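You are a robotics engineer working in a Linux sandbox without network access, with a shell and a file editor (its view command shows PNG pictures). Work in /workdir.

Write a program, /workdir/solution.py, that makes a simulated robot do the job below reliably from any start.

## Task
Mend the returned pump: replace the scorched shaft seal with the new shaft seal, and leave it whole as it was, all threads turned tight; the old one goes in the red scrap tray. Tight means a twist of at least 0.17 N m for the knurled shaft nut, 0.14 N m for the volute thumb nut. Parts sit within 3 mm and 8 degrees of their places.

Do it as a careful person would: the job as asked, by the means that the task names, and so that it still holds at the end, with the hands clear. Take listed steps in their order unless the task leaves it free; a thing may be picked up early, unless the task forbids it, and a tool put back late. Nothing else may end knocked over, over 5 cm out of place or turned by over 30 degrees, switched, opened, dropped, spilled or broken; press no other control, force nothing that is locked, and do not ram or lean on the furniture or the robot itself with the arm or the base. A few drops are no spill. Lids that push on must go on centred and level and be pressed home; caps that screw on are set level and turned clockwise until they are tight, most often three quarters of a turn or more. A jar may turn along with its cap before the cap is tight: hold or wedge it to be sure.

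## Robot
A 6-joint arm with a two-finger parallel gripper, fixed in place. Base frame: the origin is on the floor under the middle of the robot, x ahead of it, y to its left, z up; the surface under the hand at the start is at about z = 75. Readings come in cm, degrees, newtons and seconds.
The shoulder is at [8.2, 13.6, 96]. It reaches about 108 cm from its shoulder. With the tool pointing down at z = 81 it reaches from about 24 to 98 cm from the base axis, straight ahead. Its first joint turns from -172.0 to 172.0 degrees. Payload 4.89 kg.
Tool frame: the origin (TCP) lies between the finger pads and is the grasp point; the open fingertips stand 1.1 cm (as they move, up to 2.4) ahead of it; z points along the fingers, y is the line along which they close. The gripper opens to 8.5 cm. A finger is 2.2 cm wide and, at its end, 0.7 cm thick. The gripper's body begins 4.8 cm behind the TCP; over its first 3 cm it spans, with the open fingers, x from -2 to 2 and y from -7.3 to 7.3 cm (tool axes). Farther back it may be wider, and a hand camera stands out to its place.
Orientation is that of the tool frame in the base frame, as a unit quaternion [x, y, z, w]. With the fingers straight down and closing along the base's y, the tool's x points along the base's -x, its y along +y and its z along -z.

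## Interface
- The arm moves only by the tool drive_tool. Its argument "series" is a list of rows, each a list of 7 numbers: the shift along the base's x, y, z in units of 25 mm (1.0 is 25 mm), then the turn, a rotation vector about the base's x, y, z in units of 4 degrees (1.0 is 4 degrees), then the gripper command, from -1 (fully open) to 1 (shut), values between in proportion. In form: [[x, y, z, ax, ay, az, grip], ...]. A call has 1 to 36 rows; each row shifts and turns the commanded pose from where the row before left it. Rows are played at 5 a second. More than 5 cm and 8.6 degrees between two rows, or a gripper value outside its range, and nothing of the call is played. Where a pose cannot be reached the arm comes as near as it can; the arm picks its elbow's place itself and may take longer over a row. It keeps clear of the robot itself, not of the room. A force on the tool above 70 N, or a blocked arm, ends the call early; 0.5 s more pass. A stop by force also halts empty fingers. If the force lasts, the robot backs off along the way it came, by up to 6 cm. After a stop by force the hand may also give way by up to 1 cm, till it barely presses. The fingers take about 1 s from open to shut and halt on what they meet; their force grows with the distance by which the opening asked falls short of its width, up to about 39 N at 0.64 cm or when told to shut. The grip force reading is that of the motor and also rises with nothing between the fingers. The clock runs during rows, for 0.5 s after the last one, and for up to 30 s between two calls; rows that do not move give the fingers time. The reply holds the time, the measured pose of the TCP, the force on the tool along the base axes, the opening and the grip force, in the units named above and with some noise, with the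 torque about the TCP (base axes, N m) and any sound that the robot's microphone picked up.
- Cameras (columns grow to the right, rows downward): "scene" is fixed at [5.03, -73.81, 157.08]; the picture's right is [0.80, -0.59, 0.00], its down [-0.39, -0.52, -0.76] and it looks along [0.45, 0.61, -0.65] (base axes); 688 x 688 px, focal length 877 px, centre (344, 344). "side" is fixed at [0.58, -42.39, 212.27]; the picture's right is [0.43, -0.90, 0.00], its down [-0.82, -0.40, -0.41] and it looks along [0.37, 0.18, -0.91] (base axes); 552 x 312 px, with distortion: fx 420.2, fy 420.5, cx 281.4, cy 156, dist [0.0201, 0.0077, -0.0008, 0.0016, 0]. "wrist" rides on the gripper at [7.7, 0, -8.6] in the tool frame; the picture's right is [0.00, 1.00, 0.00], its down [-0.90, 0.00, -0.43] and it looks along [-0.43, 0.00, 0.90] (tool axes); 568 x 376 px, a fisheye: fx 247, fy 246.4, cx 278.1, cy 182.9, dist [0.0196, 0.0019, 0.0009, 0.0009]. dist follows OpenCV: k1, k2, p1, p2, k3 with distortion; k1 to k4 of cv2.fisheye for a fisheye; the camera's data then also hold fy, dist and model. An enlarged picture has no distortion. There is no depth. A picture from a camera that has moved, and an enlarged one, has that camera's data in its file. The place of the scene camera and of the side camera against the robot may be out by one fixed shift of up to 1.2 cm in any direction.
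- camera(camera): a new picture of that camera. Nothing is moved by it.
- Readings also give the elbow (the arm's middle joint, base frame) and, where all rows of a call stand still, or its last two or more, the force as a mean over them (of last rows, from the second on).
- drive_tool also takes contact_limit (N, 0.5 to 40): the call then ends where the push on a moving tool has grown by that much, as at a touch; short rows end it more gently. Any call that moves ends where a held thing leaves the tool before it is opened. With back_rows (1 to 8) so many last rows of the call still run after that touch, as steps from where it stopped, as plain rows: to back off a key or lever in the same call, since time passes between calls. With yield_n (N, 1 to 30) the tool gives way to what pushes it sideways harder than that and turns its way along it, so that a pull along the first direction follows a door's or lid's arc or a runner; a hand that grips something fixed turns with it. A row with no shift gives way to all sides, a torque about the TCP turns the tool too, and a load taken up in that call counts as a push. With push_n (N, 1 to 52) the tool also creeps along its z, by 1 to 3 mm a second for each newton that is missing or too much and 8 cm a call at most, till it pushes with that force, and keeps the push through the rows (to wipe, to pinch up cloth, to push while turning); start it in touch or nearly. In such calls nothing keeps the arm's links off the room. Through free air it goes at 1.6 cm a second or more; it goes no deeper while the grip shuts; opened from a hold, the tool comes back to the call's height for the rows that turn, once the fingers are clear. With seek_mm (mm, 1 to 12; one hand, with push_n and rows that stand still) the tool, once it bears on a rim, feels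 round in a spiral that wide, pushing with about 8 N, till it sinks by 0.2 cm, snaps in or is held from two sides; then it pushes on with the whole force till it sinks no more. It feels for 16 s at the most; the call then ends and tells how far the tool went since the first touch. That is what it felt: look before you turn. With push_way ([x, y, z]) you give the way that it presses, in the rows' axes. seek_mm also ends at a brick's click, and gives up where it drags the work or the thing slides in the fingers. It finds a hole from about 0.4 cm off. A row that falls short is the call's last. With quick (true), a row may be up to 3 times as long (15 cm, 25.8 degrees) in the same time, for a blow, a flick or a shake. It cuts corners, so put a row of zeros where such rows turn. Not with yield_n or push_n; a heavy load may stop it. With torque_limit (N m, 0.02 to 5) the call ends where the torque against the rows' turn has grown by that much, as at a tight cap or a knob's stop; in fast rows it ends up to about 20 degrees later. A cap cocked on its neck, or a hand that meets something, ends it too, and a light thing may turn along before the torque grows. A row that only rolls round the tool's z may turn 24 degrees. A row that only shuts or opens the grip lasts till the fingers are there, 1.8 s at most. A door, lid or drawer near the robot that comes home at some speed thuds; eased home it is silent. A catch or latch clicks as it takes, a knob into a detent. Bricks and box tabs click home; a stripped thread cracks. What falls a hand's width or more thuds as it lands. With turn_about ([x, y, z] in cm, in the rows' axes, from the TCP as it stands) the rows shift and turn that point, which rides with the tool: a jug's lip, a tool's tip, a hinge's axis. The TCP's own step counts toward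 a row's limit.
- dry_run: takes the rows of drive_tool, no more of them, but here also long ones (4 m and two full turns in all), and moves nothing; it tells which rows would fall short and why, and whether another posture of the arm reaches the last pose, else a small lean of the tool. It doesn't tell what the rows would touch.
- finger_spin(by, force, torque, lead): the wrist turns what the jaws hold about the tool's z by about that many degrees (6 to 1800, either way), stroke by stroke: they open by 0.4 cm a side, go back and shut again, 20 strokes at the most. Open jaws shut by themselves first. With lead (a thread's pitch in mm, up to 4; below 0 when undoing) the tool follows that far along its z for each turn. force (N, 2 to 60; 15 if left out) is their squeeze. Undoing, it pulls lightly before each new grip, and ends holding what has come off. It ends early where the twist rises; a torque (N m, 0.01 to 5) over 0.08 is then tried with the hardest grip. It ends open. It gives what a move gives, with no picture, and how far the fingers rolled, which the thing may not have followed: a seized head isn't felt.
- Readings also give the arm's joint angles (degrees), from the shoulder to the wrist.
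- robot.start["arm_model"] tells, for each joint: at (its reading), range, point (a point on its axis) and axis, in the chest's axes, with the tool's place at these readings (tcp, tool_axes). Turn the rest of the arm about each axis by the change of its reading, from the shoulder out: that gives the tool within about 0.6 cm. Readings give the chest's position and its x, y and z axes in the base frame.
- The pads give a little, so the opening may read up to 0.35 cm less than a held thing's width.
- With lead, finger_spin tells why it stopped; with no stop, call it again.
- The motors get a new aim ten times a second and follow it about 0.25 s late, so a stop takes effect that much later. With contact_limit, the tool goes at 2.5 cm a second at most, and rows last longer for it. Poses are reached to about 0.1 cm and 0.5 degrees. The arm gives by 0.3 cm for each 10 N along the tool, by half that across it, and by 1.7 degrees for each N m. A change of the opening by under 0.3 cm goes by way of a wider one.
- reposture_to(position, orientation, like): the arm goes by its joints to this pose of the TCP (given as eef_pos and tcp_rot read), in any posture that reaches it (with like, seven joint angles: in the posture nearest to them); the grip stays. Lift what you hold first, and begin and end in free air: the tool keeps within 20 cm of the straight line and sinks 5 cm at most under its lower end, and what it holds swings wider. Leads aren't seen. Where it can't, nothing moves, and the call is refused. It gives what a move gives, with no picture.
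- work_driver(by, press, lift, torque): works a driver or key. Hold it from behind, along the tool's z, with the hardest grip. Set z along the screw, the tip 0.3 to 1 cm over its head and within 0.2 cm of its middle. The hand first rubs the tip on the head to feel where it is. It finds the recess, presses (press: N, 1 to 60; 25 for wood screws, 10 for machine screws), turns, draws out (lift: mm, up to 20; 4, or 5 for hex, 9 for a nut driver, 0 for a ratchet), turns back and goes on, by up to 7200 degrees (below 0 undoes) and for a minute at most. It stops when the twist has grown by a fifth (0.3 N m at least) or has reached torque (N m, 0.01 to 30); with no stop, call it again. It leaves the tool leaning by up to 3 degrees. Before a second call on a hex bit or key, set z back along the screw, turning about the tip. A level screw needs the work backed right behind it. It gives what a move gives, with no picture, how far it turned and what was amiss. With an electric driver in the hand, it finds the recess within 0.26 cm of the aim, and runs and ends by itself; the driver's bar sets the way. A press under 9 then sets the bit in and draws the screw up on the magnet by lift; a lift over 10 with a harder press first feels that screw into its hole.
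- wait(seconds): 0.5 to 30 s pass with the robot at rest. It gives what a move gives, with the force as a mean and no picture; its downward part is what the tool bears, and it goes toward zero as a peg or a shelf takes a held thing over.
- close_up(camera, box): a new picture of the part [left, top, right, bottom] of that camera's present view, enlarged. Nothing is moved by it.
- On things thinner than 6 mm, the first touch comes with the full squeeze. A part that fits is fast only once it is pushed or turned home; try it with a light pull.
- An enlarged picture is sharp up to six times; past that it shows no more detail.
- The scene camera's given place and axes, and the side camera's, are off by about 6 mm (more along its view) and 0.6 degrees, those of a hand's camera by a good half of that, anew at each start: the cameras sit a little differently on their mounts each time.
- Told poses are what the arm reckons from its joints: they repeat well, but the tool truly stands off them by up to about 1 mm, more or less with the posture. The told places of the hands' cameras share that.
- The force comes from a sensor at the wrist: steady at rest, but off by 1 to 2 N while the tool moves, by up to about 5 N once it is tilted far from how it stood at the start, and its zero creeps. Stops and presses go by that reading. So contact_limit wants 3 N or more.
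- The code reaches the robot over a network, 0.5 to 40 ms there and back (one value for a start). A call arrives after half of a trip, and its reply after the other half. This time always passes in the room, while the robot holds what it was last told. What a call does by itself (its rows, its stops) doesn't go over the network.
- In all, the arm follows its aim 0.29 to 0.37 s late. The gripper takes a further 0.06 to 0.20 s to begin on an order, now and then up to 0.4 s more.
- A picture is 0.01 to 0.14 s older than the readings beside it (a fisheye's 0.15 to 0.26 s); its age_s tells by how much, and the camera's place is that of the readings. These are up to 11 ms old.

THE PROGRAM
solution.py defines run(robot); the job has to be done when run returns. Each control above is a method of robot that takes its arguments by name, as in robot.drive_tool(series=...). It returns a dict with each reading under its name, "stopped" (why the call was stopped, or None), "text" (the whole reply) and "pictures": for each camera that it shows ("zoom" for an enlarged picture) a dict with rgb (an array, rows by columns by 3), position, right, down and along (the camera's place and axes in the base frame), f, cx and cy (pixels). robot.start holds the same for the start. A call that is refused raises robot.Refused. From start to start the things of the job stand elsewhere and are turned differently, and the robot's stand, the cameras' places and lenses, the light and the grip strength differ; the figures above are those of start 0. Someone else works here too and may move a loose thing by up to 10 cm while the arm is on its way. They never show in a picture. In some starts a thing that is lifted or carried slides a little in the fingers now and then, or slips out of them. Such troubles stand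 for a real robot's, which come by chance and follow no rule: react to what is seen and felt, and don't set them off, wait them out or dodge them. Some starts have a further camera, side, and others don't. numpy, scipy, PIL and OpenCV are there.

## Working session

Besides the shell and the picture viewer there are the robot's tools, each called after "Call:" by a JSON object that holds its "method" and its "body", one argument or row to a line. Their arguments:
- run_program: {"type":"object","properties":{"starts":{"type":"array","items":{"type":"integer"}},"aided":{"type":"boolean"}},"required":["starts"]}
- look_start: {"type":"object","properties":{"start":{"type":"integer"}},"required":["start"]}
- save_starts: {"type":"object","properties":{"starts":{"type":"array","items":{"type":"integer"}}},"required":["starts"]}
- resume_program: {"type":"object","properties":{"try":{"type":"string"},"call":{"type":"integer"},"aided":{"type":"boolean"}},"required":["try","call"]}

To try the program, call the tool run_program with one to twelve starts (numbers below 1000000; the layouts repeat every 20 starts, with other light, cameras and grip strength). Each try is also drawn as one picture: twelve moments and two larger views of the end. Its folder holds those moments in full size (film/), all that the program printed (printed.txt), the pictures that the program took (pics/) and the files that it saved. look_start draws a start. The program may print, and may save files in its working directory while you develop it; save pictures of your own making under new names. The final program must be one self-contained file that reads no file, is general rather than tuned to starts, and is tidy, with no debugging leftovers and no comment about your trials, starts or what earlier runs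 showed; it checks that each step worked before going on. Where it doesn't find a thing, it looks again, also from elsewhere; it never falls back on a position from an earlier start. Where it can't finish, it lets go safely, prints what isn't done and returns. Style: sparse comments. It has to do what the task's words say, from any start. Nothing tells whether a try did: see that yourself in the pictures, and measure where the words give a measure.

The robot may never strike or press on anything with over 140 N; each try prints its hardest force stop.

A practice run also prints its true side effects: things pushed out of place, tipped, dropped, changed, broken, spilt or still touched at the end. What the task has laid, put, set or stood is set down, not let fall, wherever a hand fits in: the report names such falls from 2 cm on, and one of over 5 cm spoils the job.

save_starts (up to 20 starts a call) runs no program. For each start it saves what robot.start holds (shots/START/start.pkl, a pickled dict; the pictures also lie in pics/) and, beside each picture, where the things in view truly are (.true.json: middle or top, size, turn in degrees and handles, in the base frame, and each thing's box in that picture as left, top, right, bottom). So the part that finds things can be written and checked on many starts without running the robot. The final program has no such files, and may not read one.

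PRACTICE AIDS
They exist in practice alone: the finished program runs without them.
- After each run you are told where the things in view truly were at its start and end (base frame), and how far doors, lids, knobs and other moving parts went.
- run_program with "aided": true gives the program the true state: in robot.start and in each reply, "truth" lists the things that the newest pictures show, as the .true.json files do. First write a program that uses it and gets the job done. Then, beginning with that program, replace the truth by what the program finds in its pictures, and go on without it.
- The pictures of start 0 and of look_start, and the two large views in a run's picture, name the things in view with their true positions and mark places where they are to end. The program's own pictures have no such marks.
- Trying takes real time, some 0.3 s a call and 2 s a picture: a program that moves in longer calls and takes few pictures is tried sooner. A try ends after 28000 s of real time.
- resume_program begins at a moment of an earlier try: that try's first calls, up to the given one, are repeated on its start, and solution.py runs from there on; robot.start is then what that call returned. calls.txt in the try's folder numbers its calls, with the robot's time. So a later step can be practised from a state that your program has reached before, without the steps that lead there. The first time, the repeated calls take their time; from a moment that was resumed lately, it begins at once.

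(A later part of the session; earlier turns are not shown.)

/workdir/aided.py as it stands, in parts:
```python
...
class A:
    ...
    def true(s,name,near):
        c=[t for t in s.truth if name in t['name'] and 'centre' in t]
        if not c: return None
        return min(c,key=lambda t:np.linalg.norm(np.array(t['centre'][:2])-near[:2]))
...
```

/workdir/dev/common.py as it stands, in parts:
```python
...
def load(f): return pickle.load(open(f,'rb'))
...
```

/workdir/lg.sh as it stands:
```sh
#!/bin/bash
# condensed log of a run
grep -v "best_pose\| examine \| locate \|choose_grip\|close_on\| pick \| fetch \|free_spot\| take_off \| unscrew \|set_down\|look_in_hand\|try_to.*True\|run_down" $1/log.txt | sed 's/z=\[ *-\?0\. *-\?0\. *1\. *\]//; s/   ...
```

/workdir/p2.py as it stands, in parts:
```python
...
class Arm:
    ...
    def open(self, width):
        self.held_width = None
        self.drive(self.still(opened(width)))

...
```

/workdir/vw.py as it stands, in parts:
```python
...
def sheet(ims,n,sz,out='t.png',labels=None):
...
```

Call:
{"method": "run_program", "body": {
  "starts": [3,26],
  "aided": true
}}

```text
start 3: the program ran to its end; ended at 881 s after 504 calls; force stops 0; side effects: none; picture: runs/017_start3/film.png
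truly, at the start (base frame, cm): new shaft seal middle [26.6, -43.2, 75.9], turned -17.0 degrees; pump volute middle [19.7, -52.2, 94.1], turned -135.0 degrees; volute thumb nut middle [24.3, -49.2, 95.8], turned -135.0 degrees; volute thumb nut middle [16.7, -56.9, 95.8], turned -135.0 degrees; red scrap tray top [11.3, -73.5, 75.4], turned -135.0 degrees
truly, at the end (base frame, cm): new shaft seal middle [20.5, -53.0, 91.9], turned 12.0 degrees; open impeller middle [20.5, -53.1, 93.7], turned -137.0 degrees; pump volute middle [35.4, -44.5, 78.0], turned -89.0 degrees; knurled shaft nut middle [20.5, -53.0, 95.4], turned -130.0 degrees; volute thumb nut middle [34.7, -47.6, 75.8], turned -115.0 degrees; volute thumb nut middle [33.4, -41.4, 76.1], turned -114.0 degrees; scorched shaft seal middle [11.3, -73.6, 76.3], turned -136.0 degrees; red scrap tray top [11.3, -73.5, 75.4], turned -135.0 degrees
Stopped: the volute was not found. Not done: fit the volute; fit the left thumb nut; fit the right thumb nut; tighten the thumb nuts.

start 26: the program ran to its end; ended at 643 s after 386 calls; force stops 0; side effects: none; picture: runs/017_start26/film.png
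truly, at the start (base frame, cm): new shaft seal middle [33.6, -40.0, 75.9], turned -139.0 degrees; pump volute middle [19.7, -52.2, 94.1], turned -135.0 degrees; volute thumb nut middle [24.3, -49.2, 95.8], turned -135.0 degrees; volute thumb nut middle [16.7, -56.9, 95.8], turned -135.0 degrees; red scrap tray top [11.3, -73.5, 75.4], turned -135.0 degrees
truly, at the end (base frame, cm): new shaft seal middle [20.5, -53.0, 91.9], turned -139.0 degrees; open impeller middle [20.5, -53.0, 93.7], turned -136.0 degrees; pump volute middle [31.1, -26.8, 78.1], turned -135.0 degrees; knurled shaft nut middle [4.3, -42.5, 75.8], turned 68.0 degrees; volute thumb nut middle [26.2, -38.8, 75.8], turned -112.0 degrees; volute thumb nut middle [17.6, -38.9, 75.8], turned -93.0 degrees; scorched shaft seal middle [11.2, -73.6, 76.3], turned -150.0 degrees; red scrap tray top [11.3, -73.5, 75.4], turned -135.0 degrees
Stopped: the shaft nut could not be picked up. Not done: fit the shaft nut; tighten the shaft nut; fit the volute; fit the left thumb nut; fit the right thumb nut; tighten the thumb nuts.
```

```bash
cd /workdir && ./lg.sh runs/017_start3 | head -30; grep -v best_pose runs/017_start3/log.txt | tail -42 | sed 's/  */ /g' | cut -c1-200
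```

```text
 [34 c24 p13] measure_pump [] -> True [ 0.24 -0.23 -0.1 -0.14 0.36 0.32] P([ 20.48 -53.06 74.99] yaw=-45.0 fit=0.00)
[34 c24 p13] find_pump [] -> None 
[40 c29 p15] survey [] -> None P([ 11.23 -73.61 74.99] yaw=45.0 fit=0.00) P([ 45.35 -53.31 74.99] z=[0. 0. 1.] yaw=-41.9 fit=0.00)
 [48 c35 p18] on_post [left thumb nut] -> P([ 24.32 -49.23 96.65] yaw=-45.0 fit=0.66) 
 [151 c89 p22] on_post [right thumb nut] -> P([ 16.66 -56.86 96.69] yaw=-45.0 fit=0.68) 
 [254 c141 p26] on_post [volute] -> P([ 20.5 -53.1 97.24] yaw=-45.0 fit=0.41) 
 [286 c161 p30] on_post [shaft nut] -> P([ 20.5 -53.03 96.25] yaw=-45.0 fit=0.68) 
 [394 c219 p34] on_post [impeller] -> P([ 20.45 -53. 94.7 ] yaw=-45.0 fit=0.67) 
 [426 c240 p38] on_post [scorched seal] -> P([ 20.46 -53.1 92.69] yaw=-45.0 fit=0.46) 
 [537 c298 p53] insert [new seal] -> True rise -0.36
 [544 c305 p54] on_post [new seal] -> P([ 20.49 -53.01 92.72] yaw=-45.0 fit=0.44) 
 [571 c322 p58] insert [impeller] -> True rise -0.00
 [579 c329 p59] on_post [impeller] -> P([ 20.48 -53.02 94.69] yaw=-45.0 fit=0.63) 
 [612 c350 p63] insert [shaft nut] -> True rise 0.77
 [687 c386 p64] on_post [shaft nut] -> P([ 20.48 -53.04 96.38] yaw=-45.0 fit=0.65) 
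 [712 c405 p64] tighten [shaft nut] -> False Tz 3 5 4 4 4 5 4 5 5 4 5
 [743 c428 p64] tighten [shaft nut] -> False Tz 4 3 3 3 3 5 4 3 5 6
 [768 c446 p64] tighten [shaft nut] -> True Tz 7 21 13 20 12 12 34
 [772 c449 p65] on_post [shaft nut] -> P([ 20.48 -53.05 96.25] yaw=-45.0 fit=0.61) 
 !! 460 791.3 [22.22, -46.5, 105.85] ['heard: thud', 'stopped in row 18: the held thing left the tool; the commanded pose is now the measured one']
 insert [volute] RAISED Dropped 
 try_to_fit [volute] RAISED Dropped 
 [803 c468 p70] on_post [volute] -> None 
 try_to_fit [volute] RAISED Stuck the volute was not found
END pump volute 141 [71.7, 84.3]
END knurled shaft nut 0 [94.6, 96.3]
END volute thumb nut 0 [75.0, 76.7]
END volute thumb nut 55 [74.6, 77.5]
 [743 c428 p64] tighten [shaft nut] -> False Tz 4 3 3 3 3 5 4 3 5 6
 [768 c446 p64] tighten [shaft nut] -> True Tz 7 21 13 20 12 12 34
 [772 c449 p65] on_post [shaft nut] -> P([ 20.48 -53.05 96.25] z=[0. 0. 1.] yaw=-45.0 fit=0.61) 
[772 c449 p65] try_to_tighten [shaft nut] -> True 
 [775 c451 p66] examine [volute [ 26.11 -30.45 78.09]] -> P([ 26.11 -30.52 81.19] z=[0. 0. 1.] yaw=-45.1 fit=0.61) 
 [775 c451 p66] locate [volute] -> None 
 [775 c451 p66] choose_grip [volute []] -> [R(135,0) 4.4] 
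 [780 c454 p67] examine [volute [ 26.11 -30.52 78.09]] -> P([ 26.08 -30.46 81.19] z=[0. 0. 1.] yaw=-45.1 fit=0.57) 
 [787 c459 p68] look_in_hand [] -> None P([ 0.13 -0.02 0.42] z=[-0. -0. -1.] yaw=179.8 fit=0.54) TRUE d=[ 1.11 0.01 -0.01] tilt=0
 [787 c459 p68] close_on [volute P([ 26.08 -30.46 81.19] z=[0. 0. 1.] yaw=-45.1 fit=0.57) 4.4] -> True 
 [787 c459 p68] pick [volute] -> False 
 [787 c459 p68] fetch [volute] -> None 
 !! 460 791.3 [22.22, -46.5, 105.85] ['heard: thud', 'stopped in row 18: the held thing left the tool; the commanded pose is now the measured one']
 insert [volute] RAISED Dropped 
 try_to_fit [volute] RAISED Dropped 
 [803 c468 p70] on_post [volute] -> None 
 [807 c471 p72] examine [volute [ 34.82 -44.25 78.71] 3.233] -> None 
 [807 c472 p73] examine [volute [ -6.73 -42.3 78.71] 3.233] -> None 
 [807 c473 p74] examine [volute [ 19.82 -16.35 78.71] 3.233] -> None 
 [807 c474 p75] examine [volute [33.17 -1.5 78.71] 3.233] -> None 
 [821 c477 p77] examine [volute [ 34.67 -44.4 78.71] 3.233] -> None 
 [821 c478 p78] examine [volute [34.52 -1.5 78.71] 3.233] -> None 
 [821 c479 p79] examine [volute [-22.78 -60.3 78.71] 3.233] -> None 
 [832 c482 p81] examine [volute [ 35.27 -44.4 78.71] 3.233] -> None 
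 [832 c483 p82] examine [volute [-13.48 -51.3 78.71] 3.233] -> None 
 [832 c484 p83] examine [volute [37.82 -1.5 78.71] 3.233] -> None 
 [832 c485 p84] examine [volute [ 10.22 -80.85 78.71] 3.233] -> None 
 [846 c488 p86] examine [volute [ 35.27 -44.1 78.71] 3.233] -> None 
 [852 c491 p88] examine [volute [ 35.27 -44.25 78.71] 3.233] -> None 
 [858 c494 p90] examine [volute [ 21.17 -16.65 78.71] 3.233] -> None 
 [864 c497 p92] examine [volute [ 34.97 -44.4 78.71] 3.233] -> None 
 [864 c498 p93] examine [volute [ 38.87 -76.05 78.71] 3.233] -> None 
 [874 c501 p95] examine [volute [ 35.12 -44.85 78.71] 3.233] -> None 
 [874 c502 p96] examine [volute [ 2.42 -35.55 78.71] 3.233] -> None 
 locate [volute] RAISED Stuck the volute was not found
 pick [volute] RAISED Stuck the volute was not found
 fetch [volute] RAISED Stuck the volute was not found
 try_to_fit [volute] RAISED Stuck the volute was not found
END pump volute 141 [71.7, 84.3]
END knurled shaft nut 0 [94.6, 96.3]
END volute thumb nut 0 [75.0, 76.7]
END volute thumb nut 55 [74.6, 77.5]
```

```bash
cd /workdir && grep -v best_pose runs/017_start26/log.txt | tail -42 | sed 's/  */ /g' | cut -c1-200
```

```text
 [580 c342 p65] locate [shaft nut] -> None 
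 !! 344 584.9 [4.64, -50.13, 102.2] ["out of reach, approached as far as the arm can: row 9 (row 9: the arm would meet the robot's body; short by 0."]
 [588 c346 p66] examine [shaft nut [ 6.31 -50.16 75.91]] -> P([ 6.31 -50.21 75.06] z=[ 0. -0. -1.] yaw=0.0 fit=0.53) 
 [588 c346 p66] locate [shaft nut] -> None 
 [588 c346 p66] choose_grip [shaft nut [R(0,45)]] -> [R(135,0) 2.4] 
 [592 c349 p67] examine [shaft nut [ 6.31 -50.21 75.91]] -> None 
 [597 c352 p69] examine [shaft nut [ 4.21 -42.56 76.08] 1.392] -> P([ 4.33 -42.47 75.06] z=[ 0. -0. -1.] yaw=0.0 fit=0.55) 
 [597 c352 p69] locate [shaft nut] -> None 
 [597 c352 p69] choose_grip [shaft nut [R(0,45)]] -> [R(135,0) 2.4] 
 !! 354 601.3 [5.45, -43.17, 112.98] ["out of reach, approached as far as the arm can: row 6 (row 6: the arm would meet the robot's body; short by 1."]
 !! 355 602.4 [5.45, -43.17, 112.98] ["out of reach, approached as far as the arm can: row 2 (row 2: the arm would meet the robot's body; short by 1."]
 [605 c358 p71] examine [shaft nut [ 4.18 -42.47 76.08] 1.392] -> P([ 4.27 -42.46 75.06] z=[ 0. -0. -1.] yaw=0.0 fit=0.50) 
 [605 c358 p71] locate [shaft nut] -> None 
 [605 c358 p71] choose_grip [shaft nut [R(0,45) R(135,0)]] -> [R(105,0) 2.4] 
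 !! 360 608.6 [6.71, -42.36, 113.15] ["out of reach, approached as far as the arm can: row 6 (row 6: the arm would meet the robot's body; short by 2."]
 !! 361 609.6 [6.73, -42.37, 113.14] ["out of reach, approached as far as the arm can: row 2 (row 2: the arm would meet the robot's body; short by 0."]
 [612 c364 p73] examine [shaft nut [ 4.27 -42.31 76.08] 1.392] -> P([ 4.29 -42.42 75.06] z=[ 0. -0. -1.] yaw=0.0 fit=0.50) 
 [612 c364 p73] locate [shaft nut] -> None 
 [612 c364 p73] choose_grip [shaft nut [R(0,45) R(135,0) R(105,0)]] -> [R(165,0) 2.4] 
 !! 366 615.6 [6.74, -42.37, 113.03] ["out of reach, approached as far as the arm can: row 6 (row 6: the arm would meet the robot's body; short by 2."]
 !! 367 616.7 [6.77, -42.37, 113.02] ["out of reach, approached as far as the arm can: row 2 (row 2: the arm would meet the robot's body; short by 0."]
 [619 c370 p75] examine [shaft nut [ 4.14 -42.42 76.08] 1.392] -> P([ 4.29 -42.48 75.06] z=[ 0. -0. -1.] yaw=0.0 fit=0.49) 
 [619 c370 p75] locate [shaft nut] -> None 
 [619 c370 p75] choose_grip [shaft nut [R(0,45) R(135,0) R(105,0) R(165,0)]] -> [R(75,0) 2.4] 
 !! 372 623.3 [6.53, -42.37, 113.08] ["out of reach, approached as far as the arm can: row 9 (row 9: the arm would meet the robot's body; short by 2."]
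 !! 373 624.4 [6.54, -42.38, 113.08] ["out of reach, approached as far as the arm can: row 2 (row 2: the arm would meet the robot's body; short by 0."]
 [627 c376 p77] examine [shaft nut [ 4.14 -42.33 76.08] 1.392] -> P([ 4.29 -42.45 75.06] z=[ 0. -0. -1.] yaw=0.0 fit=0.50) 
 [627 c376 p77] locate [shaft nut] -> None 
 [627 c376 p77] choose_grip [shaft nut [R(0,45) R(135,0) R(105,0) R(165,0)]] -> [R(-165,0) 2.4] 
 !! 378 631.6 [6.7, -42.34, 113.05] ["out of reach, approached as far as the arm can: row 8 (row 8: the arm would meet the robot's body; short by 0."]
 !! 379 632.7 [6.64, -42.32, 113.03] ["out of reach, approached as far as the arm can: row 2 (row 2: the arm would meet the robot's body; short by 0."]
 [636 c382 p79] examine [shaft nut [ 4.29 -42.45 76.08] 1.392] -> P([ 4.3 -42.48 75.06] z=[ 0. -0. -1.] yaw=0.0 fit=0.49) 
 [636 c382 p79] locate [shaft nut] -> None 
 [636 c382 p79] choose_grip [shaft nut [R(0,45) R(135,0) R(105,0) R(165,0)]] -> [R(45,0) 2.4] 
 !! 384 640.6 [6.78, -42.3, 113.09] ["out of reach, approached as far as the arm can: row 11 (row 11: the arm would meet the robot's body; short by "]
 pick [shaft nut] RAISED Stuck the shaft nut could not be picked up
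 fetch [shaft nut] RAISED Stuck the shaft nut could not be picked up
 try_to_fit [shaft nut] RAISED Stuck the shaft nut could not be picked up
END pump volute 0 [75.0, 81.2]
END knurled shaft nut 180 [75.0, 76.7]
END volute thumb nut 0 [75.0, 76.7]
END volute thumb nut 0 [75.0, 76.7]
```

View /workdir/runs/017_start3/film.png

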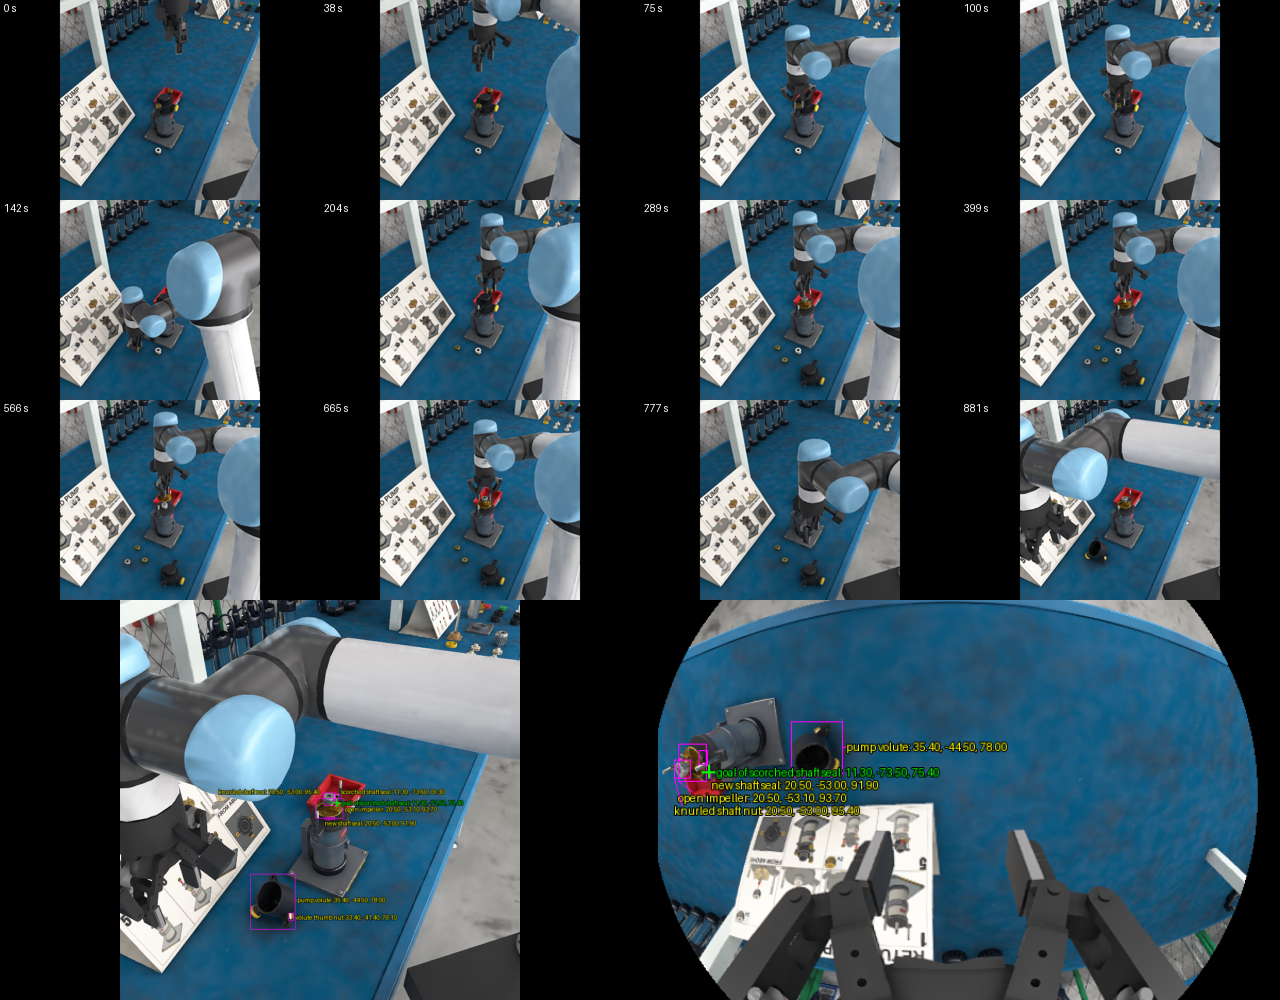

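```bash
cd /workdir && grep -n '!!' runs/017_start26/log.txt | head -5 | cut -c1-260; grep -v best_pose runs/017_start26/log.txt | grep -n -B6 -A12 'thud' | sed 's/  */ /g' | cut -c1-170 | head -30; grep "meet" runs/017_start26/moves.txt | cut -c1-130; python3 - <<'E'
import pickle,numpy as np
for s in range(20):
    st=pickle.load(open(f'shots/{s}/start.pkl','rb'))
    import json
    t=json.load(open(f'shots/{s}/pics/000_scene.true.json'))
    t=t if isinstance(t,list) else t['things']
    v=[x for x in t if x['name']=='pump volute']
    print(s, np.round(np.array(st['arm_model']['point'][0])+st['chest position'],1), st['chest position'], v[0]['centre'] if v else None, v[0]['yaw'] if v else None, end=' | ' if s%2==0 else '\n')
print(st['arm_model'])
E
```

```text
45:   !! 205 370.5 [11.51, -51.27, 102.18] ['heard: thud, thud', 'stopped in row 14: the held thing left the tool; the commanded pose is now the measured one']
53:   !! 218 391.7 [11.61, -45.57, 113.13] ["out of reach, approached as far as the arm can: row 12 (row 12: the arm would meet the robot's body; short by "]
54:   !! 219 392.8 [11.6, -45.57, 113.13] ["out of reach, approached as far as the arm can: row 2 (row 2: the arm would meet the robot's body; short by 0."]
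133:   !! 344 584.9 [4.64, -50.13, 102.2] ["out of reach, approached as far as the arm can: row 9 (row 9: the arm would meet the robot's body; short by 0."]
144:   !! 354 601.3 [5.45, -43.17, 112.98] ["out of reach, approached as far as the arm can: row 6 (row 6: the arm would meet the robot's body; short by 1."]
35- [282 c160 p31] on_post [shaft nut] -> P([ 20.48 -53.06 96.33] z=[0. 0. 1.] yaw=-45.2 fit=0.63) 
36- [365 c201 p31] unscrew [shaft nut -0.0] -> None 
37- [366 c203 p32] look_in_hand [] -> None P([-0.05 0. 1.21] z=[-0. 0. -1.] yaw=-104.0 fit=0.80) TRUE d=[-0.04 0.03 0.03] tilt=0
38- [366 c203 p32] close_on [shaft nut P([ 20.51 -53.08 97.58] z=[0. 0. 1.] yaw=0.0 fit=0.00) 2.4] -> True 
39- [367 c204 p32] take_off [shaft nut P([ 20.48 -53.06 96.33] z=[0. 0. 1.] yaw=-45.2 fit=0.63)] -> None 
40- [367 c204 p32] free_spot [[]] -> [[ 6.33 -50.19 75.06] R(135,0)] 
41: !! 205 370.5 [11.51, -51.27, 102.18] ['heard: thud, thud', 'stopped in row 14: the held thing left the tool; the commanded pose is now the measured one']
42- set_down [[ 6.33 -50.19 75.06] R(135,0)] RAISED Dropped 
43- try_to_remove [shaft nut] RAISED Dropped 
44- [382 c213 p34] on_post [shaft nut] -> None 
45- [385 c216 p36] examine [shaft nut [ 8.66 -39.57 76.08] 1.392] -> P([ 8.8 -39.62 75.06] z=[ 0. -0. -1.] yaw=0.0 fit=0.59) 
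46- [385 c216 p36] locate [shaft nut] -> None 
47- !! 218 391.7 [11.61, -45.57, 113.13] ["out of reach, approached as far as the arm can: row 12 (row 12: the arm would meet the robot's body; short by "]
48- !! 219 392.8 [11.6, -45.57, 113.13] ["out of reach, approached as far as the arm can: row 2 (row 2: the arm would meet the robot's body; short by 0."]
49- [396 c222 p38] examine [shaft nut [ 8.65 -39.62 76.08] 1.392] -> P([ 8.78 -39.59 76.76] z=[0. 0. 1.] yaw=0.0 fit=0.61) 
50- [396 c222 p38] locate [shaft nut] -> None 
51- [396 c222 p38] choose_grip [shaft nut [R(0,45)]] -> [R(135,0) 2.4] 
52- [403 c225 p39] examine [shaft nut [ 8.78 -39.59 75.91]] -> P([ 8.73 -39.61 76.76] z=[0. 0. 1.] yaw=0.0 fit=0.39) 
53- [410 c230 p40] look_in_hand [] -> None P([0.01 0. 1.19] z=[-0.01 0. -1. ] yaw=134.7 fit=0.45) TRUE d=[-0.02 0.05 0.01] tilt=180
c218 t=391.7 n=32 {} p=[11.61, -45.57, 113.13] q7=1.7 F=[-0.5, 0.0, 1.3] Tz=0.06 w=3.68 ["out of reach, approached as far as the a
c219 t=392.8 n=17 {} p=[11.6, -45.57, 113.13] q7=1.7 F=[-0.5, -0.3, 1.1] Tz=0.07 w=3.68 ["out of reach, approached as far as the a
c344 t=584.9 n=27 {} p=[4.64, -50.13, 102.2] q7=-21.5 F=[0.6, -0.1, 1.2] Tz=0.05 w=3.68 ["out of reach, approached as far as the a
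c354 t=601.3 n=17 {} p=[5.45, -43.17, 112.98] q7=-63.6 F=[1.2, -0.4, -0.2] Tz=0.01 w=3.68 ["out of reach, approached as far as the
c355 t=602.4 n=8 {} p=[5.45, -43.17, 112.98] q7=-63.7 F=[0.3, 0.1, 0.5] Tz=0.0 w=3.68 ["out of reach, approached as far as the arm
c360 t=608.6 n=17 {} p=[6.71, -42.36, 113.15] q7=-36.7 F=[0.7, 0.2, 0.7] Tz=0.02 w=3.68 ["out of reach, approached as far as the a
c361 t=609.6 n=11 {} p=[6.73, -42.37, 113.14] q7=-36.7 F=[1.2, 0.4, 0.5] Tz=0.02 w=3.68 ["out of reach, approached as far as the a
c366 t=615.6 n=17 {} p=[6.74, -42.37, 113.03] q7=-88.0 F=[0.4, -0.4, 0.6] Tz=0.01 w=3.68 ["out of reach, approached as far as the 
c367 t=616.7 n=11 {} p=[6.77, -42.37, 113.02] q7=-87.9 F=[0.5, -0.5, 0.4] Tz=0.01 w=3.68 ["out of reach, approached as far as the 
c372 t=623.3 n=20 {} p=[6.53, -42.37, 113.08] q7=-10.9 F=[0.7, -0.1, 0.6] Tz=0.02 w=3.68 ["out of reach, approached as far as the 
c373 t=624.4 n=14 {} p=[6.54, -42.38, 113.08] q7=-10.9 F=[0.7, -0.3, 0.5] Tz=0.02 w=3.68 ["out of reach, approached as far as the 
c378 t=631.6 n=20 {} p=[6.7, -42.34, 113.05] q7=-113.4 F=[0.7, -0.3, 0.0] Tz=0.01 w=3.68 ["out of reach, approached as far as the 
c379 t=632.7 n=14 {} p=[6.64, -42.32, 113.03] q7=-112.1 F=[0.5, 0.4, 0.9] Tz=0.02 w=3.68 ["out of reach, approached as far as the 
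c384 t=640.6 n=23 {} p=[6.78, -42.3, 113.09] q7=13.8 F=[0.8, 0.2, 0.6] Tz=0.01 w=3.68 ["out of reach, approached as far as the arm
0 [ 6.  0. 96.] [0.01, -0.0, 96.01] [45.9, -23.0, 94.1] -90.0 | 1 [ 6.  0. 96.] [-0.01, 0.01, 96.0] [23.2, -62.8, 94.1] -135.0
2 [ 6.  0. 96.] [-0.0, 0.01, 96.01] [26.8, -59.3, 94.1] -135.0 | 3 [ 6.  0. 96.] [-0.0, 0.03, 96.0] [19.7, -52.2, 94.1] -135.0
4 [ 6. -0. 96.] [0.02, -0.01, 95.99] [19.7, -59.3, 94.1] -135.0 | 5 [ 6. -0. 96.] [-0.02, -0.01, 95.99] [19.7, -52.2, 94.1] -135.0
6 [ 6. -0. 96.] [-0.01, -0.01, 96.0] [19.7, -52.2, 94.1] -135.0 | 7 [ 6. -0. 96.] [0.01, -0.01, 95.98] [23.2, -62.8, 94.1] -135.0
8 [ 6.  0. 96.] [-0.01, 0.02, 95.99] [23.2, -55.8, 94.1] -135.0 | 9 [ 6.  0. 96.] [0.0, -0.0, 96.0] [16.2, -62.8, 94.1] -135.0
10 [ 6.  0. 96.] [0.01, 0.01, 95.99] [23.2, -55.8, 94.1] -135.0 | 11 [ 6. -0. 96.] [0.01, -0.01, 96.01] [23.2, -55.8, 94.1] -135.0
12 [ 6. -0. 96.] [0.01, -0.01, 96.0] [26.7, -66.4, 94.1] -135.0 | 13 [ 6. -0. 96.] [0.01, -0.01, 96.01] [33.8, -52.2, 94.1] -135.0
14 [ 6.  0. 96.] [0.02, 0.01, 95.97] [26.8, -45.1, 94.1] -135.0 | 15 [ 6.  0. 96.] [-0.0, -0.0, 95.98] [16.1, -55.8, 94.1] -135.0
16 [ 6.  0. 96.] [-0.0, 0.02, 95.97] [23.2, -55.8, 94.1] -135.0 | 17 [ 6.  0. 96.] [-0.02, -0.0, 96.01] [19.7, -52.2, 94.1] -135.0
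18 [ 6. -0. 96.] [0.01, -0.01, 96.01] [16.1, -62.8, 94.1] -135.0 | 19 [ 6. -0. 96.] [-0.01, -0.01, 96.0] [33.8, -59.3, 94.1] -135.0
{'at': [-49.65, -7.31, 0.0, 79.79, 72.58, 89.99, -49.63], 'range': [[-170.0, 170.0], [-95.0, 112.0], [0.0, 0.0], [2.0, 164.0], [-66.0, 273.0], [-170.0, 170.0], [-175.0, 175.0]], 'point': [[6.0, 0.0, 0.0], [16.52, 8.93, 0.0], [16.52, 8.93, 0.0], [3.03, 4.57, 42.15], [27.23, -23.91, 53.96], [36.91, -15.69, 53.96], [43.4, -23.33, 43.98]], 'axis': [[0.0, 0.0, 1.0], [0.7621, 0.6474, 0.0], [0.0, 0.0, 0.0], [0.7621, 0.6474, 0.0], [-0.7621, -0.6474, 0.0], [-0.6474, 0.7621, -0.0019], [0.0013, -0.0014, -1.0]], 'slides': [False, False, False, False, False, False, False], 'tcp': [43.42, -23.35, 29.77], 'tool_axes': [[-1.0, 0.0004, -0.0013], [0.0004, 1.0, -0.0014], [0.0013, -0.0014, -1.0]]}
```

View /workdir/runs/017_start26/film.png

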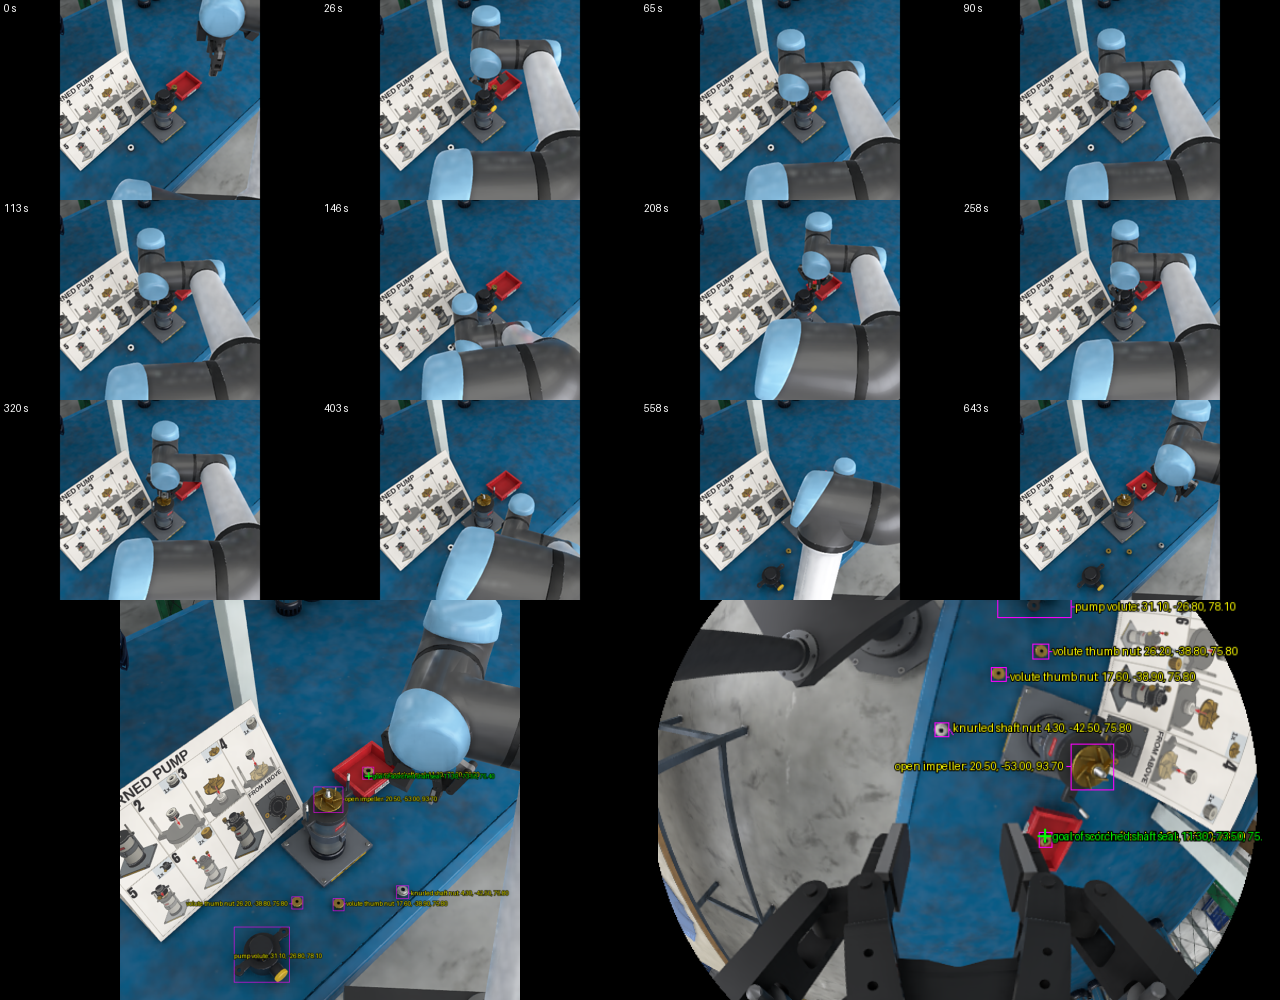

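```bash
cd /workdir && cat vw.py; python3 - <<'E'
import glob,json,cv2,numpy as np
def pic(run,p):
    fs=sorted(f for f in glob.glob(f'runs/{run}/pics/*.png') if '/000_' not in f); return fs[p-1]
ims=[cv2.imread(pic('017_start3',p)) for p in (66,72,77,81,86,88)]+[cv2.imread(pic('017_start26',p)) for p in (32,36,38,39,40,66)]
print([i.shape for i in ims])
ims=[cv2.resize(i,(376,376)) for i in ims]
cv2.imwrite('t.png',np.vstack([np.hstack(ims[i:i+4]) for i in (0,4,8)]))
E
cat > solution.py <<'E'
import numpy as np
def run(robot):
    p0=np.array(robot.start['eef_pos'])
    def dry(p):
        return robot.dry_run(series=[[*((np.array(p)-p0)/2.5),0,0,0,-1]])
    r=dry([5,-43,113]); print(r)
    r=dry([25,-43,113]); print(r)
    for z in (79,90,102,113):
        print('z',z)
        for x in range(30,-16,-5):
            print(f'{x:4d}',''.join('B' if 'body' in (t:=dry([x,y,z])['text']) else '.' if 'short' not in t else 'x' for y in range(-15,-76,-5)))
E
```

```text
import sys,cv2,numpy as np,pickle
def sheet(ims,n,sz,out='t.png',labels=None):
    o=[]
    for i,im in enumerate(ims):
        h,w=im.shape[:2]; k=sz/max(h,w); im=cv2.resize(np.ascontiguousarray(im),(int(w*k),int(h*k)),interpolation=cv2.INTER_AREA if k<1 else cv2.INTER_CUBIC)
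        if im.ndim==2: im=np.dstack([im]*3)
        if labels: cv2.putText(im,labels[i],(3,12),0,0.4,(255,255,0),1)
        o.append(im)
    H=max(i.shape[0] for i in o)
    o=[np.pad(i,((0,H-i.shape[0]),(0,sz-i.shape[1]),(0,0))) for i in o]
    while len(o)%n: o.append(np.zeros_like(o[0]))
    cv2.imwrite(out,np.vstack([np.hstack(o[i:i+n]) for i in range(0,len(o),n)])[:,:,::-1])
if __name__=='__main__':
    fs=sys.argv[3:]
    sheet([pickle.load(open(f,'rb'))['pic']['rgb'] for f in fs],int(sys.argv[1]),int(sys.argv[2]),labels=[f.replace('runs/','').replace('start','')[:-4] for f in fs])
[(568, 568, 3), (568, 568, 3), (568, 568, 3), (568, 568, 3), (568, 568, 3), (568, 568, 3), (568, 568, 3), (568, 568, 3), (568, 568, 3), (568, 568, 3), (568, 568, 3), (568, 568, 3)]
```

View /workdir/t.png

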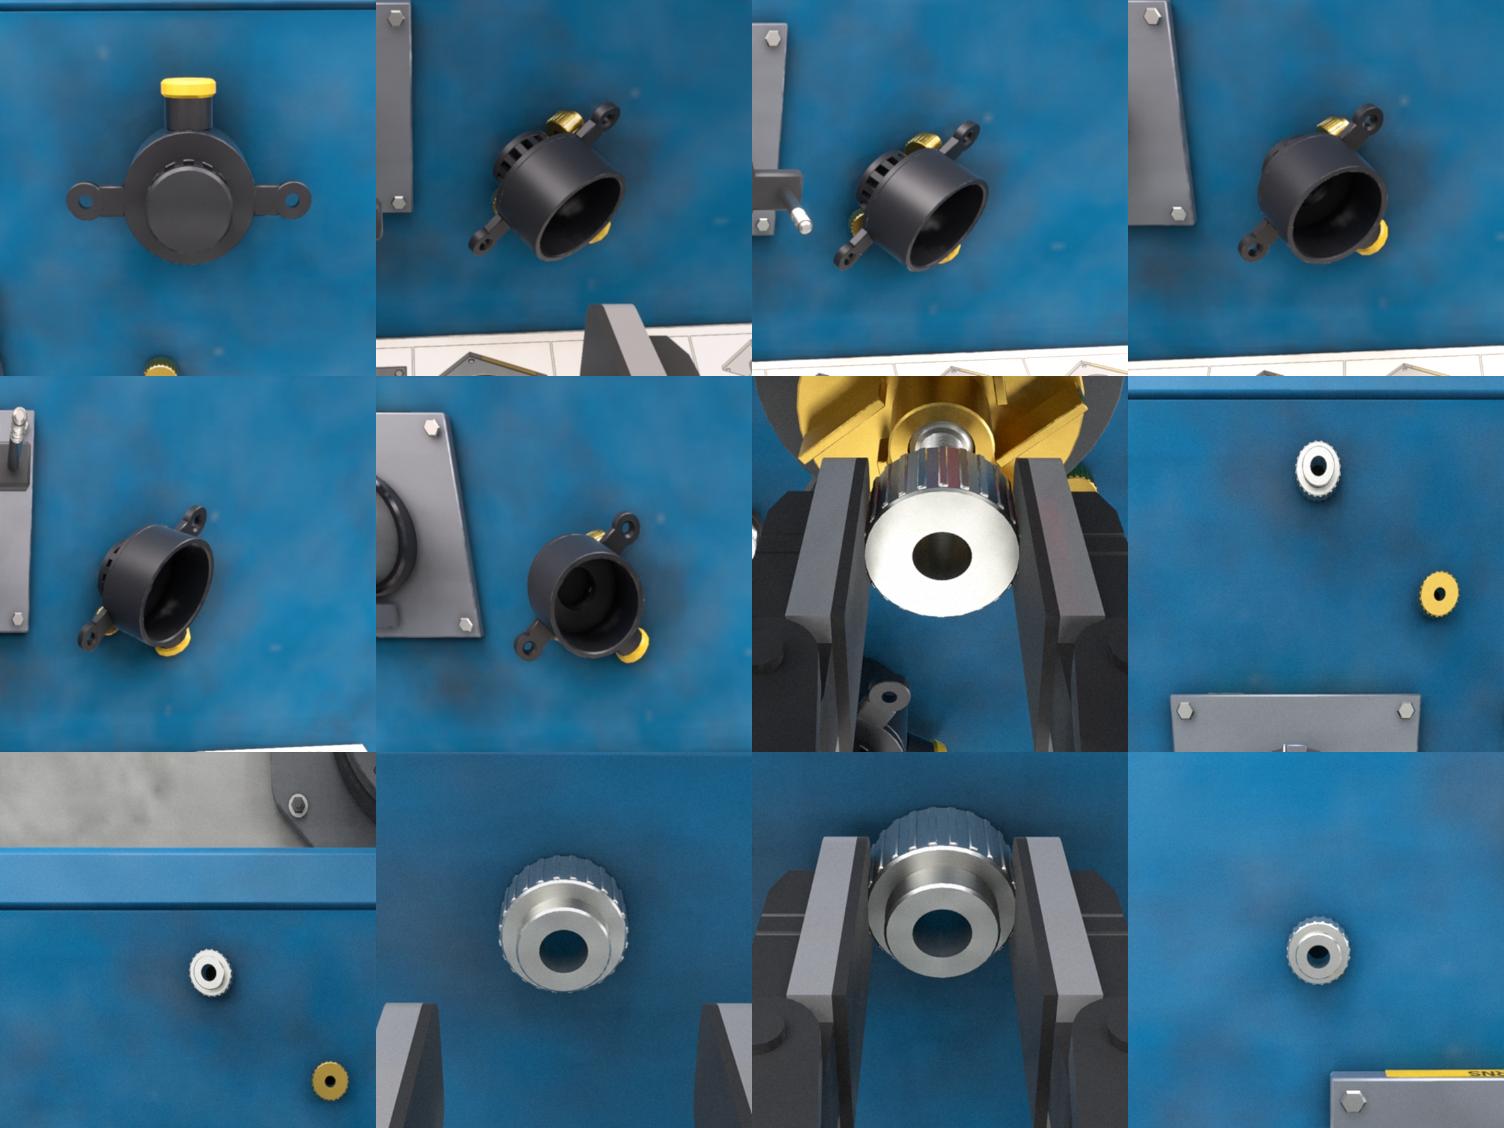

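Call:
{"method": "run_program", "body": {
  "starts": [26],
  "aided": true
}}

```text
start 26: the program ran to its end; ended at 14 s after 522 calls; force stops 0; side effects: none; picture: runs/018_start26/film.png
truly, at the start (base frame, cm): new shaft seal middle [33.6, -40.0, 75.9], turned -139.0 degrees; pump volute middle [19.7, -52.2, 94.1], turned -135.0 degrees; volute thumb nut middle [24.3, -49.2, 95.8], turned -135.0 degrees; volute thumb nut middle [16.7, -56.9, 95.8], turned -135.0 degrees; red scrap tray top [11.3, -73.5, 75.4], turned -135.0 degrees
truly, at the end (base frame, cm): new shaft seal middle [33.6, -40.0, 75.9], turned -139.0 degrees; pump volute middle [19.7, -52.2, 94.1], turned -135.0 degrees; volute thumb nut middle [24.3, -49.2, 95.8], turned -135.0 degrees; volute thumb nut middle [16.7, -56.9, 95.8], turned -135.0 degrees; red scrap tray top [11.3, -73.5, 75.4], turned -135.0 degrees
ow 1 (row 1: the arm would meet the robot's body; short by 1.2 cm and 0.0 degrees; another posture of the arm reaches the last pose)", 'would fall short': "row 1 (row 1: the arm would meet the robot's body; short by 1.2 cm and 0.0 degrees; another posture of the arm reaches the last pose)", 'truth': [{'name': 'new shaft seal', 'centre': [33.6, -40.0, 75.9], 'size': [2.6, 2.6, 1.8], 'yaw': -139.0, 'tilt': 0, 'foot_top_z': [75.0, 76.8]}, {'name': 'pump volute', 'centre': [19.7, -52.2, 94.1], 'size': [12.8, 9.3, 6.2], 'yaw': -135.0, 'tilt': 0, 'foot_top_z': [91.0, 97.2]}, {'name': 'volute thumb nut', 'centre': [24.3, -49.2, 95.8], 'size': [2.2, 2.2, 1.7], 'yaw': -135.0, 'tilt': 0, 'foot_top_z': [95.0, 96.7]}, {'name': 'volute thumb nut', 'centre': [16.7, -56.9, 95.8], 'size': [2.2, 2.2, 1.7], 'yaw': -135.0, 'tilt': 0, 'foot_top_z': [95.0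, 96.7]}, {'name': 'red scrap tray', 'top': [11.3, -73.5, 75.4], 'size': [11.8, 8.8], 'yaw': -135.0}], 'pictures': {}}
{'stopped': None, 'text': 'every row is in reach', 'every row is in reach': '', 'truth': [{'name': 'new shaft seal', 'centre': [33.6, -40.0, 75.9], 'size': [2.6, 2.6, 1.8], 'yaw': -139.0, 'tilt': 0, 'foot_top_z': [75.0, 76.8]}, {'name': 'pump volute', 'centre': [19.7, -52.2, 94.1], 'size': [12.8, 9.3, 6.2], 'yaw': -135.0, 'tilt': 0, 'foot_top_z': [91.0, 97.2]}, {'name': 'volute thumb nut', 'centre': [24.3, -49.2, 95.8], 'size': [2.2, 2.2, 1.7], 'yaw': -135.0, 'tilt': 0, 'foot_top_z': [95.0, 96.7]}, {'name': 'volute thumb nut', 'centre': [16.7, -56.9, 95.8], 'size': [2.2, 2.2, 1.7], 'yaw': -135.0, 'tilt': 0, 'foot_top_z': [95.0, 96.7]}, {'name': 'red scrap tray', 'top': [11.3, -73.5, 75.4], 'size': [11.8, 8.8], 'yaw': -135.0}], 'pictures': {}}
z 79
  30 .............
  25 B............
  20 BB...........
  15 BBB..........
  10 BBBB.........
   5 BBBBBB.......
   0 BBBBBBBBB....
  -5 BBBBBBBBBBB..
 -10 BBBBBBBBBBBBB
 -15 BBBBBBBBBBBBB
z 90
  30 .............
  25 .............
  20 B............
  15 B............
  10 BBBB.........
   5 BBBBBB.......
   0 BBBBBBB......
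  -5 BBBBBBBBBBBB.
 -10 BBBBBBBBBBBBB
 -15 BBBBBBBBBBBBB
z 102
  30 .............
  25 .............
  20 .............
  15 B............
  10 BBBB.........
   5 BBBBBB.......
   0 BBBBBBB......
  -5 BBBBBBBBBBBB.
 -10 BBBBBBBBBBBBB
 -15 BBBBBBBBBBBBB
z 113
  30 .............
  25 .............
  20 .............
  15 B............
  10 BBBB.........
   5 BBBBBB.......
   0 BBBBBBB......
  -5 BBBBBBBBBBBB.
 -10 BBBBBBBBBBBBB
 -15 BBBBBBBBBBBBB
```

```bash
cd /workdir && grep -H "thud\|left the tool" runs/0[01]*/printed.txt runs/013*/log.txt 2>/dev/null | cut -c1-260 | head -30; ls runs; python3 - <<'E'
import glob,cv2,numpy as np
from vw import sheet
def pic(run,p):
    fs=sorted(f for f in glob.glob(f'runs/{run}/pics/*.png') if '/000_' not in f); return cv2.imread(fs[p-1])[:,:,::-1]
ims=[pic('017_start3',p) for p in (34,35,37,56,57,68)]+[pic('013_start3',p) for p in (74,75,76,77,78,79)]
sheet(ims,4,376)
E
```

```text
runs/007_start0/printed.txt:go: t=527.4 p=[47.04, -22.99, 99.86] yaw=179.9 tilt=0.2 F=[0.1, -0.1, 0.0] T=[-0.02, 0.02, -0.01] w=0.0 gf=30.4 ['stops so far: 2, the hardest at 70 N', 'stopped in row 3: the held thing left the tool; the commanded pose is now the 
runs/010_start0/printed.txt:None: t=451.2 p=[47.07, -22.9, 97.52] yaw=56.9 F=[-0.1, 0.0, 0.4] Tz=-0.04 w=2.4 gf=6.4 ['stopped in row 12: the held thing left the tool; the commanded pose is now the measured one']
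runs/010_start0/printed.txt:stopped in row 12: the held thing left the tool; the commanded pose is now the measured one
runs/011_start107/printed.txt:None: t=165.5 p=[40.83, -41.28, 101.99] yaw=135.1 F=[-0.1, -0.3, 0.4] Tz=0.01 w=0.0 gf=32.8 ['heard: thud', 'stopped in row 7: the held thing left the tool; the commanded pose is now the measured one']
runs/011_start107/printed.txt:heard: thud
runs/011_start107/printed.txt:stopped in row 7: the held thing left the tool; the commanded pose is now the measured one
runs/011_start239/printed.txt:None: t=32.9 p=[43.14, -40.3, 102.0] yaw=134.8 F=[-0.1, 0.2, 0.0] Tz=0.0 w=0.0 gf=27.7 ['heard: thud']
runs/011_start239/printed.txt:None: t=33.6 p=[43.16, -40.29, 102.0] yaw=134.8 F=[0.2, 0.7, -0.7] Tz=-0.01 w=0.0 gf=27.9 ['stopped in row 1: the held thing left the tool; the commanded pose is now the measured one']
runs/011_start239/printed.txt:stopped in row 1: the held thing left the tool; the commanded pose is now the measured one
runs/011_start42/printed.txt:None: t=69.8 p=[36.07, -40.28, 102.0] yaw=135.0 F=[-0.7, 0.1, 0.2] Tz=-0.01 w=0.0 gf=27.7 ['heard: thud']
runs/011_start42/printed.txt:None: t=70.5 p=[36.08, -40.31, 101.95] yaw=135.0 F=[0.0, 0.0, -0.2] Tz=-0.01 w=0.0 gf=28.6 ['stopped in row 1: the held thing left the tool; the commanded pose is now the measured one']
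runs/011_start42/printed.txt:stopped in row 1: the held thing left the tool; the commanded pose is now the measured one
runs/013_start3/log.txt:   !! 428 736.2 [33.18, -40.5, 96.92] ['heard: thud', 'stopped in row 9: the held thing left the tool; the commanded pose is now the measured one']
002_start0
003_start0
004_start0
005_start0
006_start0
007_start0
008_start0
009_start0
010_start0
010_start1
010_start2
010_start4
011_start107
011_start129
011_start150
011_start171
011_start195
011_start20
011_start216
011_start239
011_start262
011_start42
011_start64
011_start86
012_start3
012_start5
013_start3
014_start3
015_start3
016_start3
017_start26
017_start3
018_start26
```

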